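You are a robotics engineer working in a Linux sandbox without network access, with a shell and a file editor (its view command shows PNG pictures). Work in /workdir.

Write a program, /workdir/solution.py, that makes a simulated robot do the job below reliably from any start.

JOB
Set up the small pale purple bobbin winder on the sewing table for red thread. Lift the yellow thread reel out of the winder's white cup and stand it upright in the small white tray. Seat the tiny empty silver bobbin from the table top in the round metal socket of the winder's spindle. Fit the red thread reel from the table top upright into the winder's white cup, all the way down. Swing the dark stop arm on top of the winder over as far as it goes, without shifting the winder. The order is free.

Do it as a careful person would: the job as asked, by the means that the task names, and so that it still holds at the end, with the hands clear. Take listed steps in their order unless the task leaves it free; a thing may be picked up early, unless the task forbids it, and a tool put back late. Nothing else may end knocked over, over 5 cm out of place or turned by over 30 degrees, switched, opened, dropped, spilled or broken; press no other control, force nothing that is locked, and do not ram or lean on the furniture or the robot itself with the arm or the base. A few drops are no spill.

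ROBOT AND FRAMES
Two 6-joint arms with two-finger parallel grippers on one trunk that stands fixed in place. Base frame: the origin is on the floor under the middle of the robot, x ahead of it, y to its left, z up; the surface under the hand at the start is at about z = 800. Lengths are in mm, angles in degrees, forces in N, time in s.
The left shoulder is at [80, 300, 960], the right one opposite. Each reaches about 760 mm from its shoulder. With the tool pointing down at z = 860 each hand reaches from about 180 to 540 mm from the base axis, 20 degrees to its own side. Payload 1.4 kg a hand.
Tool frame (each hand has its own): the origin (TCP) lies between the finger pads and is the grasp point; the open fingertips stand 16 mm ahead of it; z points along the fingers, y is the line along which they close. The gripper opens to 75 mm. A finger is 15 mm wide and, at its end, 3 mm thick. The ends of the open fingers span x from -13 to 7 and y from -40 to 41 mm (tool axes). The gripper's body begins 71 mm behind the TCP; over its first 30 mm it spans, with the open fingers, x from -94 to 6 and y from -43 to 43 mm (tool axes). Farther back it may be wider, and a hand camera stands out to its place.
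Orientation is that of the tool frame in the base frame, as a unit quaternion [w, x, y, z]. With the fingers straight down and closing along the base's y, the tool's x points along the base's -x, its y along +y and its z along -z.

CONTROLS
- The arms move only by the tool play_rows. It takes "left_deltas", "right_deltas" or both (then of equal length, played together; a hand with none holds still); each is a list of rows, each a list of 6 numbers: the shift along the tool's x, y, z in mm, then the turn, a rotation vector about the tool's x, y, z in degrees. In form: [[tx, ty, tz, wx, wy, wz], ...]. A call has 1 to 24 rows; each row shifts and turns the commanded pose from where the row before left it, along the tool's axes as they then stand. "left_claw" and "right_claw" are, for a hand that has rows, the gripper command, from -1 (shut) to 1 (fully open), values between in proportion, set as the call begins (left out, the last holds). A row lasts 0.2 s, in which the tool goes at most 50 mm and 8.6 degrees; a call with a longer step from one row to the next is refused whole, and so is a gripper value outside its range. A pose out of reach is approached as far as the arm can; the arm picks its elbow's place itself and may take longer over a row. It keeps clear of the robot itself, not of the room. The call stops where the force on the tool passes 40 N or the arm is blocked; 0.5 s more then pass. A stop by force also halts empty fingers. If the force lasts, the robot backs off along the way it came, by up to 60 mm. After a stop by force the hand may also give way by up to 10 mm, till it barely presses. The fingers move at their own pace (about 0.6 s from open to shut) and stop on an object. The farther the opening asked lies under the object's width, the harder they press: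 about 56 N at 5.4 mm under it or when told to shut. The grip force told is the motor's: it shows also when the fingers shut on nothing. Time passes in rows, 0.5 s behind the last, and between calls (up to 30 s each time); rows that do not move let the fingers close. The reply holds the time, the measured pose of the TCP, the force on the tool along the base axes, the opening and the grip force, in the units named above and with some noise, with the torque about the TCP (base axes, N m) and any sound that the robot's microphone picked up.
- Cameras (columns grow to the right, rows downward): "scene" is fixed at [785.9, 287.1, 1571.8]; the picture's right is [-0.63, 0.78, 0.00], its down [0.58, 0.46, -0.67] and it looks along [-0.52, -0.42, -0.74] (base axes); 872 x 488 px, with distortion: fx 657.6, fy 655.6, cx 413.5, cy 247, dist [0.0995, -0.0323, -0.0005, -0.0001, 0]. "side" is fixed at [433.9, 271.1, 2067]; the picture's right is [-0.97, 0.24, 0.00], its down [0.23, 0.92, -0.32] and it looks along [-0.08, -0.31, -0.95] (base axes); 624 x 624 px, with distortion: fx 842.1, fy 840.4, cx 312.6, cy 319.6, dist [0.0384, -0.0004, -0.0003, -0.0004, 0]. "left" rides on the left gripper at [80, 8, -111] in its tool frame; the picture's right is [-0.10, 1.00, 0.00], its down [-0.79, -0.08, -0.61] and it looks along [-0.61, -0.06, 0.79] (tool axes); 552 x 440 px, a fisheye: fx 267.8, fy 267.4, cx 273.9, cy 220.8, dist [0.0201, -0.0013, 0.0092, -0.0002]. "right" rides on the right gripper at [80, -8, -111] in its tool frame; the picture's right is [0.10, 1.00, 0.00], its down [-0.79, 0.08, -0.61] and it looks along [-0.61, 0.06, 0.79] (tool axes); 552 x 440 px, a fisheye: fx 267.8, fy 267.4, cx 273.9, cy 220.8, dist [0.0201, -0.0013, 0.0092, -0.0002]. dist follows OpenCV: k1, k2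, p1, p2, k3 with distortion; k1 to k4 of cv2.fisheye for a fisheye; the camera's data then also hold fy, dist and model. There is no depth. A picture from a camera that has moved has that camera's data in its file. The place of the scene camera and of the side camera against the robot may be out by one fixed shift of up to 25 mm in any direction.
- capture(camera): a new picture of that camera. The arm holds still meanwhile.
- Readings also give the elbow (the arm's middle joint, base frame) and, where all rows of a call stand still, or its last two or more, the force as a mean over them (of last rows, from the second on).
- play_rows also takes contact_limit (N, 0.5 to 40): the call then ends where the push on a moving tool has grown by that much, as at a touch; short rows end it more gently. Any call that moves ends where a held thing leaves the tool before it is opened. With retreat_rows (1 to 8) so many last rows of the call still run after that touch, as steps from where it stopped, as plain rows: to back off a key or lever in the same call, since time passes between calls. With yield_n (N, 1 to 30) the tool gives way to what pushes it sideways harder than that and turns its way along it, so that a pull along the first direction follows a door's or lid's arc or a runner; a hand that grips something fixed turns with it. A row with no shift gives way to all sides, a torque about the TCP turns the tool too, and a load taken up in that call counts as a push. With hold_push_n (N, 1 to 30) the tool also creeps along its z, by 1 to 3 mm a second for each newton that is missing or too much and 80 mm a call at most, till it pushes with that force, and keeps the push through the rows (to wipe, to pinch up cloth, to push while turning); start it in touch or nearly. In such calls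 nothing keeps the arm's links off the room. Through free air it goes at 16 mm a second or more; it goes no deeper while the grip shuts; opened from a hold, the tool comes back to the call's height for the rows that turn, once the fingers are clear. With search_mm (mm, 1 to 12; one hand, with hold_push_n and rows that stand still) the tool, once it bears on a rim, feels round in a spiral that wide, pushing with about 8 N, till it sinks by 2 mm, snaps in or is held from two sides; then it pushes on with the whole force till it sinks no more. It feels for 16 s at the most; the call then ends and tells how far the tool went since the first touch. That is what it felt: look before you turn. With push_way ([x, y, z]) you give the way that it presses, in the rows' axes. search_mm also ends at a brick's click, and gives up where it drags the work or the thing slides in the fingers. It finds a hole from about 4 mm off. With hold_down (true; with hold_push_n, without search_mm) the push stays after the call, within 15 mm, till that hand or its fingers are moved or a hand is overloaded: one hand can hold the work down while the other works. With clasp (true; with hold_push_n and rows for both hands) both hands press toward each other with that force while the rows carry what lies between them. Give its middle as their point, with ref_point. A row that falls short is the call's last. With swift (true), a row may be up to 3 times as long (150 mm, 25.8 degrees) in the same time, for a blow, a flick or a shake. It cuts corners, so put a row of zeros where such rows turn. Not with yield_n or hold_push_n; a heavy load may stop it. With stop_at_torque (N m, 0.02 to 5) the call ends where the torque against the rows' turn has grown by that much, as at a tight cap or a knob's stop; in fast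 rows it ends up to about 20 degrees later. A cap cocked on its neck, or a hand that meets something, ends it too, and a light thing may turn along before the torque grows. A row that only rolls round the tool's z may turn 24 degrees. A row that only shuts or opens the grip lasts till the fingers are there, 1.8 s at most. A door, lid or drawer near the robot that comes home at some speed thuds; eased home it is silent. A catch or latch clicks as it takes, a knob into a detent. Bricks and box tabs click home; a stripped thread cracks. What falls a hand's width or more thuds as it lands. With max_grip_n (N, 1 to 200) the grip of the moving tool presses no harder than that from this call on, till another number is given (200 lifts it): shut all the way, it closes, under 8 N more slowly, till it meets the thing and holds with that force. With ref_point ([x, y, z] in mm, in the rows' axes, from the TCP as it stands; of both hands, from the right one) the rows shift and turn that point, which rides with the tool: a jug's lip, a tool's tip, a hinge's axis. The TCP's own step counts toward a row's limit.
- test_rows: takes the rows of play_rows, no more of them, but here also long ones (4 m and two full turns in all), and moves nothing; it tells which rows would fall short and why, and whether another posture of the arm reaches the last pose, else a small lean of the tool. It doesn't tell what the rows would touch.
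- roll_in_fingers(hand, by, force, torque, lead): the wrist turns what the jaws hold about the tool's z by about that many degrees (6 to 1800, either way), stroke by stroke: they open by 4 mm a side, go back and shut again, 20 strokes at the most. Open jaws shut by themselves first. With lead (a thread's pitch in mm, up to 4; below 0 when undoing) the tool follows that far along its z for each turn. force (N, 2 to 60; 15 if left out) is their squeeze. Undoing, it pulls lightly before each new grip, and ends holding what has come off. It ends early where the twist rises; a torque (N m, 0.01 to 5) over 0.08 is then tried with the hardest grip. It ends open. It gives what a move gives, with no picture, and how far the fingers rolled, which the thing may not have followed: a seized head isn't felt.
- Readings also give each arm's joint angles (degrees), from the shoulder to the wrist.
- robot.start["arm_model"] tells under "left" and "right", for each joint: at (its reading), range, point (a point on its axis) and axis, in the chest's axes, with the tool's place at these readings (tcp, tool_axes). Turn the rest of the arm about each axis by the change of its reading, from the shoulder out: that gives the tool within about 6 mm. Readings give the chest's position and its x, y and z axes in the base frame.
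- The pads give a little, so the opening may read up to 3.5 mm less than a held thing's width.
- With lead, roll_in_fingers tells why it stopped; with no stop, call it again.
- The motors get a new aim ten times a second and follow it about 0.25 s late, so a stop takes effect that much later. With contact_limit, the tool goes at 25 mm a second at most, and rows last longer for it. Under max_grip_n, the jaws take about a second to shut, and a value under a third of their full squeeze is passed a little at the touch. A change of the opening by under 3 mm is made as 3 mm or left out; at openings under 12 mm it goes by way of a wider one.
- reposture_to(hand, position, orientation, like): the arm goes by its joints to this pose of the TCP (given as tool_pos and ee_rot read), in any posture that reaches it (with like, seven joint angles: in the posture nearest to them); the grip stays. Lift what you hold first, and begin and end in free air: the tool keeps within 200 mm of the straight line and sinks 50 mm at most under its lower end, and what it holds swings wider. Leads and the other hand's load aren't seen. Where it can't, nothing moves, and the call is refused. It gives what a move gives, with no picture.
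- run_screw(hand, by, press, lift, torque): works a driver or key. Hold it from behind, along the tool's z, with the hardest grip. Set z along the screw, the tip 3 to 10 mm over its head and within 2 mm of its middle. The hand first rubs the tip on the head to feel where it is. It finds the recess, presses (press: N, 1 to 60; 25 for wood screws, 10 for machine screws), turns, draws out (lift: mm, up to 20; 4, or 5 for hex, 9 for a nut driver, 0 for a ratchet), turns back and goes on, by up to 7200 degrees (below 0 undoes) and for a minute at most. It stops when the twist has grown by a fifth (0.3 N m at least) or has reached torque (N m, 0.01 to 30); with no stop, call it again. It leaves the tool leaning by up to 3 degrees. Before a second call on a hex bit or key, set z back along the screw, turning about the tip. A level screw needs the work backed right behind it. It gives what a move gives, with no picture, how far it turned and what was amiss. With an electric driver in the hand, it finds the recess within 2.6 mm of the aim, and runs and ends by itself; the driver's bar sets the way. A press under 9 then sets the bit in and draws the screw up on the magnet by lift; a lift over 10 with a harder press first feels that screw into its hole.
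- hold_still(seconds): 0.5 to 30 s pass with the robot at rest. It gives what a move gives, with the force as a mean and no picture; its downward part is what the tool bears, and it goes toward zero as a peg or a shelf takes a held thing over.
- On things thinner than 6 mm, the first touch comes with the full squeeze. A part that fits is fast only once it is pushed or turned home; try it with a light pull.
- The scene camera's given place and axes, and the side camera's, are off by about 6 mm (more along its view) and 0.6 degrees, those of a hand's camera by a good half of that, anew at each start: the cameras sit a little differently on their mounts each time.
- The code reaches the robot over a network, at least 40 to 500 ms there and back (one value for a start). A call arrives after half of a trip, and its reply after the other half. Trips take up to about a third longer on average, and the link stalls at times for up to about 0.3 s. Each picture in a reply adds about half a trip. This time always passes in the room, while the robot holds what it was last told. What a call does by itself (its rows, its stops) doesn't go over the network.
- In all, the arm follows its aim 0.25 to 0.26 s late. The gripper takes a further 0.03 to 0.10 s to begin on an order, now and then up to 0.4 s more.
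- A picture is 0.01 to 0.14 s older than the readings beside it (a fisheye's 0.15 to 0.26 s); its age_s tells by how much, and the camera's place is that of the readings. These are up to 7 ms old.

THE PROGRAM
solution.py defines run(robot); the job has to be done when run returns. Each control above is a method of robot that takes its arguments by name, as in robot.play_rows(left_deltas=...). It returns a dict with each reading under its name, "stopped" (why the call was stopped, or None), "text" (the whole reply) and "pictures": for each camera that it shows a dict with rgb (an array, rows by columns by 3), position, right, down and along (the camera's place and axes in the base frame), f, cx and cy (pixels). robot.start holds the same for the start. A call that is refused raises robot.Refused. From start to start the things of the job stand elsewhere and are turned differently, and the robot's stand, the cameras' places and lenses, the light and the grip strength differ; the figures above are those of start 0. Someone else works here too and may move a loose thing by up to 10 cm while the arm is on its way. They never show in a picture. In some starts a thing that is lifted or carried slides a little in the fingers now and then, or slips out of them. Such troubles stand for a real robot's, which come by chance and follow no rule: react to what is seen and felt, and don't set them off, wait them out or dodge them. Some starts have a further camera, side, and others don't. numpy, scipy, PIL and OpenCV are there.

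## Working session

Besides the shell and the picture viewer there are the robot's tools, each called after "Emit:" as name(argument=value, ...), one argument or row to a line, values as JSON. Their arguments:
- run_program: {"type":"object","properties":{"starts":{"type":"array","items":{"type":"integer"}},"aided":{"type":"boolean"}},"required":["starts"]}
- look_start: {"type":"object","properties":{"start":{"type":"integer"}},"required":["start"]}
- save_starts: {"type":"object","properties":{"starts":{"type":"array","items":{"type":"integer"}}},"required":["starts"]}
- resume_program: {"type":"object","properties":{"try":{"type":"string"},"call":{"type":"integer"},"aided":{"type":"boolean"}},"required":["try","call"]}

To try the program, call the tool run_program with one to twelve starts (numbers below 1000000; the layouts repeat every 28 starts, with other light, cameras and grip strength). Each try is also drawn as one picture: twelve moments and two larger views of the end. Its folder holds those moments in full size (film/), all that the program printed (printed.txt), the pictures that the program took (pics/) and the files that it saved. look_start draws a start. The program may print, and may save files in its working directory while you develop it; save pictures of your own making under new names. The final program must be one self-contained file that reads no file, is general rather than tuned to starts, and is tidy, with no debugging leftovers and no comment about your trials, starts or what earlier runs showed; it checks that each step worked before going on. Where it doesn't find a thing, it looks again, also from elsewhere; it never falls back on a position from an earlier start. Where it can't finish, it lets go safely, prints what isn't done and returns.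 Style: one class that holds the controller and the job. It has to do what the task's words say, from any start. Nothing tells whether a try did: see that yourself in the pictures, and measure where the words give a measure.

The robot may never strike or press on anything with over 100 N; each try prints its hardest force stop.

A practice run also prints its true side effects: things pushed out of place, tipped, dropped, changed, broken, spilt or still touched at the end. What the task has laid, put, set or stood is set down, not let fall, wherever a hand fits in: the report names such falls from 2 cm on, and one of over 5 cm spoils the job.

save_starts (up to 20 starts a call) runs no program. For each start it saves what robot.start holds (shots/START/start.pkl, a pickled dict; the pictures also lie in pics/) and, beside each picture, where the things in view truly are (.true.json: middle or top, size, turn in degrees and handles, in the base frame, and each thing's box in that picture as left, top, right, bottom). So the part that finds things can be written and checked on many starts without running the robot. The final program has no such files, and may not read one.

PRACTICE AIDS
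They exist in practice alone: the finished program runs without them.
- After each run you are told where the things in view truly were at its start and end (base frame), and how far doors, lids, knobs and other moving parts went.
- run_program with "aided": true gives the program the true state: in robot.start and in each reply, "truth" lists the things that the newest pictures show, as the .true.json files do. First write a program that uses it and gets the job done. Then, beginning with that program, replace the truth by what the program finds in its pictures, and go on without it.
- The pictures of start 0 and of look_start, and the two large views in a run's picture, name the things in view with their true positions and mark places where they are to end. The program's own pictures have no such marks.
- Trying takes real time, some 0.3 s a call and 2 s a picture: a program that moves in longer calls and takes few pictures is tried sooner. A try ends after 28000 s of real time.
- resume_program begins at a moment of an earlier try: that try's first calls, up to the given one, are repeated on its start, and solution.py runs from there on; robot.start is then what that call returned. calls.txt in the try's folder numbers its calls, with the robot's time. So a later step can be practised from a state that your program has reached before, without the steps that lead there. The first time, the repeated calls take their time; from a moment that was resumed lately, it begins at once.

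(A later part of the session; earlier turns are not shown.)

Emit:
run_program(
  starts=[0,5,6,9],
  aided=true,
)

```text
start 0: the program ran to its end; ended at 490 s after 371 calls; force stops 0; side effects: none; picture: runs/028_start0/film.png
truly, at the start (base frame, mm): thread reel middle [590.0, -35.0, 883.0], turned 90.0 degrees; bobbin tray top [420.0, -110.0, 803.0], turned 90.0 degrees; empty bobbin middle [409.0, 121.0, 806.0], turned 16.0 degrees; winder spindle top [590.0, -110.0, 858.0], turned -90.0 degrees; thread reel middle [495.0, -304.0, 828.0], turned -20.0 degrees; winder reel cup top [590.0, -35.0, 855.0], turned -90.0 degrees; bobbin winder stop arm middle [580.0, -153.0, 867.0], turned to 0.0 degrees (shut 0.0, open 25.0); sewing machine power switch middle [535.0, 190.0, 832.0], turned to -0.0 degrees (shut 0.0, open 24.0); wound bobbin middle [575.0, 350.0, 866.0], turned 90.0 degrees; bobbin winder power switch middle [520.0, -145.0, 829.0], turned to -0.0 degrees (shut 0.0, open 24.0); bobbin tray middle [420.0, -110.0, 807.0], turned 90.0 degrees; sewing machine stitch dial middle [590.0, 210.0, 940.0], turned to -60.0 degrees (shut -60.0, open 60.0); sewing machine middle [642.0, 378.0, 953.0], turned -90.0 degrees; sewing machine speed dial middle [590.0, 205.0, 1040.0], turned to -60.0 degrees (shut -60.0, open 60.0); bobbin winder spindle middle [590.0, -110.0, 858.0], turned to -0.0 degrees (shut 0.0, open 360.0); bobbin winder middle [580.0, -90.0, 834.0], turned -90.0 degrees
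truly, at the end (base frame, mm): thread reel middle [590.0, -35.0, 883.0], turned 90.0 degrees; bobbin tray top [420.0, -110.0, 803.0], turned 90.0 degrees; empty bobbin middle [562.0, -119.0, 865.0], turned -68.0 degrees; winder spindle top [590.0, -110.0, 858.0], turned -89.0 degrees; thread reel middle [495.0, -304.0, 828.0], turned -20.0 degrees; winder reel cup top [590.0, -35.0, 855.0], turned -90.0 degrees; bobbin winder stop arm middle [580.0, -153.0, 867.0], turned to 0.0 degrees (shut 0.0, open 25.0); bobbin tray middle [420.0, -110.0, 807.0], turned 90.0 degrees; bobbin winder power switch middle [520.0, -145.0, 829.0], turned to -0.0 degrees (shut 0.0, open 24.0); sewing machine start key middle [598.0, 480.0, 975.0], slid to -0.0 (shut 0.0, open 3.0); wound bobbin middle [575.0, 350.0, 866.0], turned 90.0 degrees; bobbin winder spindle middle [590.0, -110.0, 858.0], turned to 0.8 degrees (shut 0.0, open 360.0); bobbin winder middle [580.0, -90.0, 834.0], turned -90.0 degrees; sewing machine needle bar middle [638.0, 480.0, 917.0], slid to -0.0 (shut 0.0, open 18.0); sewing machine middle [642.0, 378.0, 953.0], turned -90.0 degrees; sewing machine power switch middle [535.0, 190.0, 832.0], turned to -0.0 degrees (shut 0.0, open 24.0)
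truly, parts that move: bobbin winder stop arm turns from 0 (shut) to 25 (open) degrees: 0 at the start, 0 to 0 on the way, 0 at the end; sewing machine power switch turns from 0 (shut) to 24 (open) degrees: -0 at the start, -0 to -0 on the way, -0 at the end; bobbin winder power switch turns from 0 (shut) to 24 (open) degrees: -0 at the start, -0 to -0 on the way, -0 at the end; sewing machine stitch dial turns from -60 (shut) to 60 (open) degrees: -60 at the start, -60 to -60 on the way, -60 at the end; sewing machine speed dial turns from -60 (shut) to 60 (open) degrees: -60 at the start, -60 to -60 on the way, -60 at the end; bobbin winder spindle turns from 0 (shut) to 360 (open) degrees: -0 at the start, -0 to 0.8 on the way, 0.8 at the end; sewing machine start key slides from 0 (shut) to 3 (open) mm: -0 at the start, -0 to -0 on the way, -0 at the end; sewing machine needle bar slides from 0 (shut) to 18 (open) mm: -0 at the start, -0 to -0 on the way, -0 at the end
[48 v14 t59] OFF 1 me [-7.2 -2.3  7.2] true [-7. -2.  6.] tilt 10
[54 v15 t67] < inspect bobbin False
[54 v15 t67] TRUE [([582.0, -111.0, 870.0], 0)] False
[65 v17 t79] < seize bobbin False
[109 v32 t141] < find bobbin False
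[112 v33 t146] < inspect bobbin False
[112 v33 t146] TRUE [([562.0, -119.0, 865.0], 90)] False
[125 v35 t161] < seize bobbin False
[163 v48 t212] < find bobbin False
[166 v49 t217] < inspect bobbin False
[166 v49 t217] TRUE [([562.0, -119.0, 865.0], 90)] False
[176 v51 t229] < seize bobbin False
[220 v66 t287] < find bobbin False
[223 v67 t292] < inspect bobbin False
[223 v67 t292] TRUE [([562.0, -119.0, 865.0], 90)] False
[235 v69 t306] < seize bobbin False
[279 v84 t364] < find bobbin False
[282 v85 t369] < inspect bobbin False
[282 v85 t369] TRUE [([562.0, -119.0, 865.0], 90)] False
[292 v87 t381] < seize bobbin False
[317 v95 t414] < pick bobbin False
[355 v108 t466] < find bobbin False
[358 v109 t472] < inspect bobbin False
[358 v109 t472] TRUE [([562.0, -119.0, 865.0], 90)] False
[370 v111 t485] < seize bobbin False
Not done: the empty bobbin is not seated in the spindle's socket

start 5: the program ran to its end; ended at 177 s after 124 calls; force stops 0; side effects: none; picture: runs/028_start5/film.png
truly, at the start (base frame, mm): thread reel middle [540.0, -35.0, 883.0], turned 90.0 degrees; bobbin tray top [370.0, -110.0, 803.0], turned 90.0 degrees; empty bobbin middle [440.0, -57.0, 806.0], turned -75.0 degrees; winder spindle top [540.0, -110.0, 858.0], turned -90.0 degrees; thread reel middle [392.0, -244.0, 828.0], turned -64.0 degrees; winder reel cup top [540.0, -35.0, 855.0], turned -90.0 degrees; bobbin winder stop arm middle [530.0, -153.0, 867.0], turned to 0.0 degrees (shut 0.0, open 25.0); wound bobbin middle [525.0, 350.0, 866.0], turned 90.0 degrees; sewing machine power switch middle [485.0, 190.0, 832.0], turned to -0.0 degrees (shut 0.0, open 24.0); sewing machine stitch dial middle [540.0, 210.0, 940.0], turned to -60.0 degrees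 (shut -60.0, open 60.0); bobbin winder power switch middle [470.0, -145.0, 829.0], turned to -0.0 degrees (shut 0.0, open 24.0); bobbin tray middle [370.0, -110.0, 807.0], turned 90.0 degrees; sewing machine middle [592.0, 378.0, 953.0], turned -90.0 degrees; sewing machine speed dial middle [540.0, 205.0, 1040.0], turned to -60.0 degrees (shut -60.0, open 60.0); bobbin winder spindle middle [540.0, -110.0, 858.0], turned to -0.0 degrees (shut 0.0, open 360.0); sewing machine start key middle [548.0, 480.0, 975.0], slid to -0.0 (shut 0.0, open 3.0)
truly, at the end (base frame, mm): thread reel middle [540.0, -35.0, 883.0], turned 90.0 degrees; bobbin tray top [370.0, -110.0, 803.0], turned 90.0 degrees; empty bobbin middle [540.0, -111.0, 864.0], turned -92.0 degrees; winder spindle top [540.0, -110.0, 858.0], turned -93.0 degrees; thread reel middle [392.0, -244.0, 828.0], turned -64.0 degrees; winder reel cup top [540.0, -35.0, 855.0], turned -90.0 degrees; bobbin winder stop arm middle [530.0, -153.0, 867.0], turned to 0.0 degrees (shut 0.0, open 25.0); bobbin winder power switch middle [470.0, -145.0, 829.0], turned to -0.0 degrees (shut 0.0, open 24.0); bobbin tray middle [370.0, -110.0, 807.0], turned 90.0 degrees; sewing machine start key middle [548.0, 480.0, 975.0], slid to -0.0 (shut 0.0, open 3.0); wound bobbin middle [525.0, 350.0, 866.0], turned 90.0 degrees; bobbin winder spindle middle [540.0, -110.0, 858.0], turned to -2.6 degrees (shut 0.0, open 360.0); sewing machine needle bar middle [588.0, 480.0, 917.0], slid to -0.0 (shut 0.0, open 18.0); bobbin winder middle [530.0, -90.0, 834.0], turned -90.0 degrees; sewing machine middle [592.0, 378.0, 953.0], turned -90.0 degrees; sewing machine stitch dial middle [540.0, 210.0, 940.0], turned to -60.0 degrees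 (shut -60.0, open 60.0)
truly, parts that move: bobbin winder stop arm turns from 0 (shut) to 25 (open) degrees: 0 at the start, 0 to 0 on the way, 0 at the end; sewing machine power switch turns from 0 (shut) to 24 (open) degrees: -0 at the start, -0 to -0 on the way, -0 at the end; sewing machine stitch dial turns from -60 (shut) to 60 (open) degrees: -60 at the start, -60 to -60 on the way, -60 at the end; bobbin winder power switch turns from 0 (shut) to 24 (open) degrees: -0 at the start, -0 to -0 on the way, -0 at the end; sewing machine speed dial turns from -60 (shut) to 60 (open) degrees: -60 at the start, -60 to -60 on the way, -60 at the end; bobbin winder spindle turns from 0 (shut) to 360 (open) degrees: -0 at the start, -3.3 to -0 on the way, -2.6 at the end; sewing machine start key slides from 0 (shut) to 3 (open) mm: -0 at the start, -0 to -0 on the way, -0 at the end; sewing machine needle bar slides from 0 (shut) to 18 (open) mm: -0 at the start, -0 to -0 on the way, -0 at the end
[52 v14 t73] OFF 1 me [-6.4 -2.7  5.4] true [-7. -3.  5.] tilt 9
[58 v15 t82] < inspect bobbin False
[58 v15 t82] TRUE [([532.0, -113.0, 870.0], 0)] False
[120 v30 t170] TRUE [([540.0, -111.0, 864.0], 0)] True
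[123 v31 t172] TRUE [([540.0, -111.0, 864.0], 0)] True

start 6: the program ran to its end; ended at 170 s after 129 calls; force stops 0; side effects: none; picture: runs/028_start6/film.png
truly, at the start (base frame, mm): thread reel middle [590.0, -35.0, 883.0], turned 90.0 degrees; bobbin tray top [420.0, -110.0, 803.0], turned 90.0 degrees; empty bobbin middle [430.0, 131.0, 806.0], turned 5.0 degrees; winder spindle top [590.0, -110.0, 858.0], turned -90.0 degrees; thread reel middle [460.0, -359.0, 828.0], turned 111.0 degrees; winder reel cup top [590.0, -35.0, 855.0], turned -90.0 degrees; bobbin winder stop arm middle [580.0, -153.0, 867.0], turned to 0.0 degrees (shut 0.0, open 25.0); sewing machine power switch middle [535.0, 190.0, 832.0], turned to -0.0 degrees (shut 0.0, open 24.0); wound bobbin middle [575.0, 350.0, 866.0], turned 90.0 degrees; bobbin winder power switch middle [520.0, -145.0, 829.0], turned to -0.0 degrees (shut 0.0, open 24.0); bobbin tray middle [420.0, -110.0, 807.0], turned 90.0 degrees; sewing machine stitch dial middle [590.0, 210.0, 940.0], turned to -60.0 degrees (shut -60.0, open 60.0); sewing machine middle [642.0, 378.0, 953.0], turned -90.0 degrees; sewing machine speed dial middle [590.0, 205.0, 1040.0], turned to -60.0 degrees (shut -60.0, open 60.0); bobbin winder spindle middle [590.0, -110.0, 858.0], turned to -0.0 degrees (shut 0.0, open 360.0); sewing machine start key middle [598.0, 480.0, 975.0], slid to -0.0 (shut 0.0, open 3.0)
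truly, at the end (base frame, mm): thread reel middle [590.0, -35.0, 883.0], turned 90.0 degrees; bobbin tray top [420.0, -110.0, 803.0], turned 90.0 degrees; empty bobbin middle [589.0, -110.0, 864.0], turned -27.0 degrees; winder spindle top [590.0, -110.0, 858.0], turned -110.0 degrees; thread reel middle [460.0, -359.0, 828.0], turned 111.0 degrees; winder reel cup top [590.0, -35.0, 855.0], turned -90.0 degrees; bobbin winder stop arm middle [580.0, -153.0, 867.0], turned to 0.0 degrees (shut 0.0, open 25.0); bobbin tray middle [420.0, -110.0, 807.0], turned 90.0 degrees; bobbin winder power switch middle [520.0, -145.0, 829.0], turned to -0.0 degrees (shut 0.0, open 24.0); sewing machine start key middle [598.0, 480.0, 975.0], slid to -0.0 (shut 0.0, open 3.0); wound bobbin middle [575.0, 350.0, 866.0], turned 90.0 degrees; bobbin winder spindle middle [590.0, -110.0, 858.0], turned to -19.9 degrees (shut 0.0, open 360.0); bobbin winder middle [580.0, -90.0, 834.0], turned -90.0 degrees; sewing machine needle bar middle [638.0, 480.0, 917.0], slid to -0.0 (shut 0.0, open 18.0); sewing machine power switch middle [535.0, 190.0, 832.0], turned to -0.0 degrees (shut 0.0, open 24.0); sewing machine stitch dial middle [590.0, 210.0, 940.0], turned to -60.0 degrees (shut -60.0, open 60.0)
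truly, parts that move: bobbin winder stop arm turns from 0 (shut) to 25 (open) degrees: 0 at the start, 0 to 0 on the way, 0 at the end; sewing machine power switch turns from 0 (shut) to 24 (open) degrees: -0 at the start, -0 to -0 on the way, -0 at the end; bobbin winder power switch turns from 0 (shut) to 24 (open) degrees: -0 at the start, -0 to -0 on the way, -0 at the end; sewing machine stitch dial turns from -60 (shut) to 60 (open) degrees: -60 at the start, -60 to -60 on the way, -60 at the end; sewing machine speed dial turns from -60 (shut) to 60 (open) degrees: -60 at the start, -60 to -60 on the way, -60 at the end; bobbin winder spindle turns from 0 (shut) to 360 (open) degrees: -0 at the start, -19.9 to 34.4 on the way, -19.9 at the end; sewing machine start key slides from 0 (shut) to 3 (open) mm: -0 at the start, -0 to -0 on the way, -0 at the end; sewing machine needle bar slides from 0 (shut) to 18 (open) mm: -0 at the start, -0 to -0 on the way, -0 at the end
[23 v6 t36] < pick bobbin False
[75 v22 t98] OFF 3 me [ 4.2 -4.5  6.7] true [ 4. -4.  6.] tilt 9
[81 v23 t105] < inspect bobbin False
[81 v23 t105] TRUE [([591.0, -112.0, 869.0], 33)] False
[90 v25 t115] < seize bobbin False
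[122 v36 t158] < find bobbin False
[125 v37 t163] TRUE [([589.0, -110.0, 864.0], 0)] True
[128 v38 t166] TRUE [([589.0, -110.0, 864.0], 0)] True

start 9: the program ran to its end; ended at 495 s after 378 calls; force stops 0; side effects: none; picture: runs/028_start9/film.png
truly, at the start (base frame, mm): thread reel middle [540.0, -35.0, 883.0], turned 90.0 degrees; bobbin tray top [370.0, -110.0, 803.0], turned 90.0 degrees; empty bobbin middle [331.0, 42.0, 806.0], turned 134.0 degrees; winder spindle top [540.0, -110.0, 858.0], turned -90.0 degrees; thread reel middle [517.0, -262.0, 828.0], turned -141.0 degrees; winder reel cup top [540.0, -35.0, 855.0], turned -90.0 degrees; bobbin winder stop arm middle [530.0, -153.0, 867.0], turned to 0.0 degrees (shut 0.0, open 25.0); wound bobbin middle [525.0, 350.0, 866.0], turned 90.0 degrees; sewing machine power switch middle [485.0, 190.0, 832.0], turned to -0.0 degrees (shut 0.0, open 24.0); sewing machine stitch dial middle [540.0, 210.0, 940.0], turned to -60.0 degrees (shut -60.0, open 60.0); bobbin winder power switch middle [470.0, -145.0, 829.0], turned to -0.0 degrees (shut 0.0, open 24.0); sewing machine middle [592.0, 378.0, 953.0], turned -90.0 degrees; bobbin tray middle [370.0, -110.0, 807.0], turned 90.0 degrees; sewing machine speed dial middle [540.0, 205.0, 1040.0], turned to -60.0 degrees (shut -60.0, open 60.0); bobbin winder spindle middle [540.0, -110.0, 858.0], turned to -0.0 degrees (shut 0.0, open 360.0); sewing machine start key middle [548.0, 480.0, 975.0], slid to -0.0 (shut 0.0, open 3.0)
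truly, at the end (base frame, mm): thread reel middle [540.0, -35.0, 883.0], turned 90.0 degrees; bobbin tray top [370.0, -110.0, 803.0], turned 90.0 degrees; empty bobbin middle [487.0, -134.0, 865.0], turned 132.0 degrees; winder spindle top [540.0, -110.0, 858.0], turned -81.0 degrees; thread reel middle [517.0, -262.0, 828.0], turned -141.0 degrees; winder reel cup top [540.0, -35.0, 855.0], turned -90.0 degrees; bobbin winder stop arm middle [530.0, -153.0, 867.0], turned to 0.0 degrees (shut 0.0, open 25.0); bobbin winder power switch middle [470.0, -145.0, 829.0], turned to -0.0 degrees (shut 0.0, open 24.0); bobbin tray middle [370.0, -110.0, 807.0], turned 90.0 degrees; sewing machine start key middle [548.0, 480.0, 975.0], slid to -0.0 (shut 0.0, open 3.0); wound bobbin middle [525.0, 350.0, 866.0], turned 90.0 degrees; bobbin winder spindle middle [540.0, -110.0, 858.0], turned to 8.9 degrees (shut 0.0, open 360.0); sewing machine needle bar middle [588.0, 480.0, 917.0], slid to -0.0 (shut 0.0, open 18.0); bobbin winder middle [530.0, -90.0, 834.0], turned -90.0 degrees; sewing machine middle [592.0, 378.0, 953.0], turned -90.0 degrees; sewing machine stitch dial middle [540.0, 210.0, 940.0], turned to -60.0 degrees (shut -60.0, open 60.0)
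truly, parts that move: bobbin winder stop arm turns from 0 (shut) to 25 (open) degrees: 0 at the start, 0 to 0 on the way, 0 at the end; sewing machine power switch turns from 0 (shut) to 24 (open) degrees: -0 at the start, -0 to -0 on the way, -0 at the end; sewing machine stitch dial turns from -60 (shut) to 60 (open) degrees: -60 at the start, -60 to -60 on the way, -60 at the end; bobbin winder power switch turns from 0 (shut) to 24 (open) degrees: -0 at the start, -0 to -0 on the way, -0 at the end; sewing machine speed dial turns from -60 (shut) to 60 (open) degrees: -60 at the start, -60 to -60 on the way, -60 at the end; bobbin winder spindle turns from 0 (shut) to 360 (open) degrees: -0 at the start, -1.3 to 8.9 on the way, 8.9 at the end; sewing machine start key slides from 0 (shut) to 3 (open) mm: -0 at the start, -0 to -0 on the way, -0 at the end; sewing machine needle bar slides from 0 (shut) to 18 (open) mm: -0 at the start, -0 to -0 on the way, -0 at the end
[56 v14 t63] OFF 1 me [-6.7 -2.4  5.5] true [-7. -2.  5.] tilt 9
[62 v15 t70] < inspect bobbin False
[62 v15 t70] TRUE [([532.0, -113.0, 870.0], 0)] False
[72 v17 t82] < seize bobbin False
[122 v34 t154] < inspect bobbin False
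[122 v34 t154] TRUE [([487.0, -134.0, 865.0], 90)] False
[134 v36 t166] < seize bobbin False
[178 v51 t222] < find bobbin False
[181 v52 t226] < inspect bobbin False
[181 v52 t226] TRUE [([487.0, -134.0, 865.0], 90)] False
[194 v54 t239] < seize bobbin False
[219 v62 t274] < pick bobbin False
[253 v73 t325] < inspect bobbin False
[253 v73 t325] TRUE [([487.0, -134.0, 865.0], 90)] False
[264 v75 t337] < seize bobbin False
[297 v86 t384] < inspect bobbin False
[297 v86 t384] TRUE [([487.0, -134.0, 865.0], 90)] False
[307 v88 t394] < seize bobbin False
[332 v96 t429] < pick bobbin False
[366 v107 t479] < inspect bobbin False
[366 v107 t479] TRUE [([487.0, -134.0, 865.0], 90)] False
[377 v109 t491] < seize bobbin False
Not done: the empty bobbin is not seated in the spindle's socket
```

```bash
cd /workdir/dev; ls; cat mk.sh; cat tail.py
```

```text
A.pkl
A2.pkl
A2l.pkl
A3.pkl
G.json
G_gamma.json
G_lin.json
V.pkl
a1.py
a2.py
base.py
c2.txt
c3.txt
chk.py
cov.py
cov2.py
dr.sh
f1.py
f2.py
f3.py
f_drop.py
f_fetch.py
f_short.py
f_tamp.py
f_tmp.py
fake.py
insp.pkl
kin.py
lay.py
lib.py
m.png
mk.sh
mont.py
o1
o2
p1_helpers.py
p1_old.py
p1_v015.py
p1_v017.py
p1_v018.py
p1_v019.py
p1_v023.py
p1_v025.py
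p2_job.py
p2_old.py
p2_v015.py
p2_v017.py
p2_v018.py
p2_v019.py
p2_v023.py
p2_v025.py
picks.pkl
plot.py
shim.py
sights.pkl
sm.sh
st.sh
t1.py
t10.py
t11.py
t12.py
t13.py
t2.py
t3.py
t4.py
t5.py
t6.py
t7.py
t8.py
t9.py
tail.py
tr.py
u1.py
u10.py
u11.py
u2.py
u3.py
u4.py
u5.py
u6.py
u7.py
u8.py
u9.py
vis.py
w1.py
w10.py
w11.py
w12.py
w13.py
w14.py
w15.py
w2.py
w2l.py
w3.py
w30.py
w31.py
w32.py
w33.py
w34.py
w35.py
w36.py
w37.py
w38.py
w39.py
w3l.py
w4.py
w5.py
w6.py
w7.py
w8.py
w9.py
x1.py
x2.py
x3.py
x4.py
x5.py
#!/bin/sh
cd /workdir/dev; cat p1_helpers.py p2_job.py ${1:-shim.py} $2 > ../solution.py; python -m pyflakes ../solution.py 2>/dev/null | grep -v "imported but unused"; python -c "import ast;ast.parse(open('/workdir/solution.py').read())"


def run(robot):
    Job(robot).run()
```

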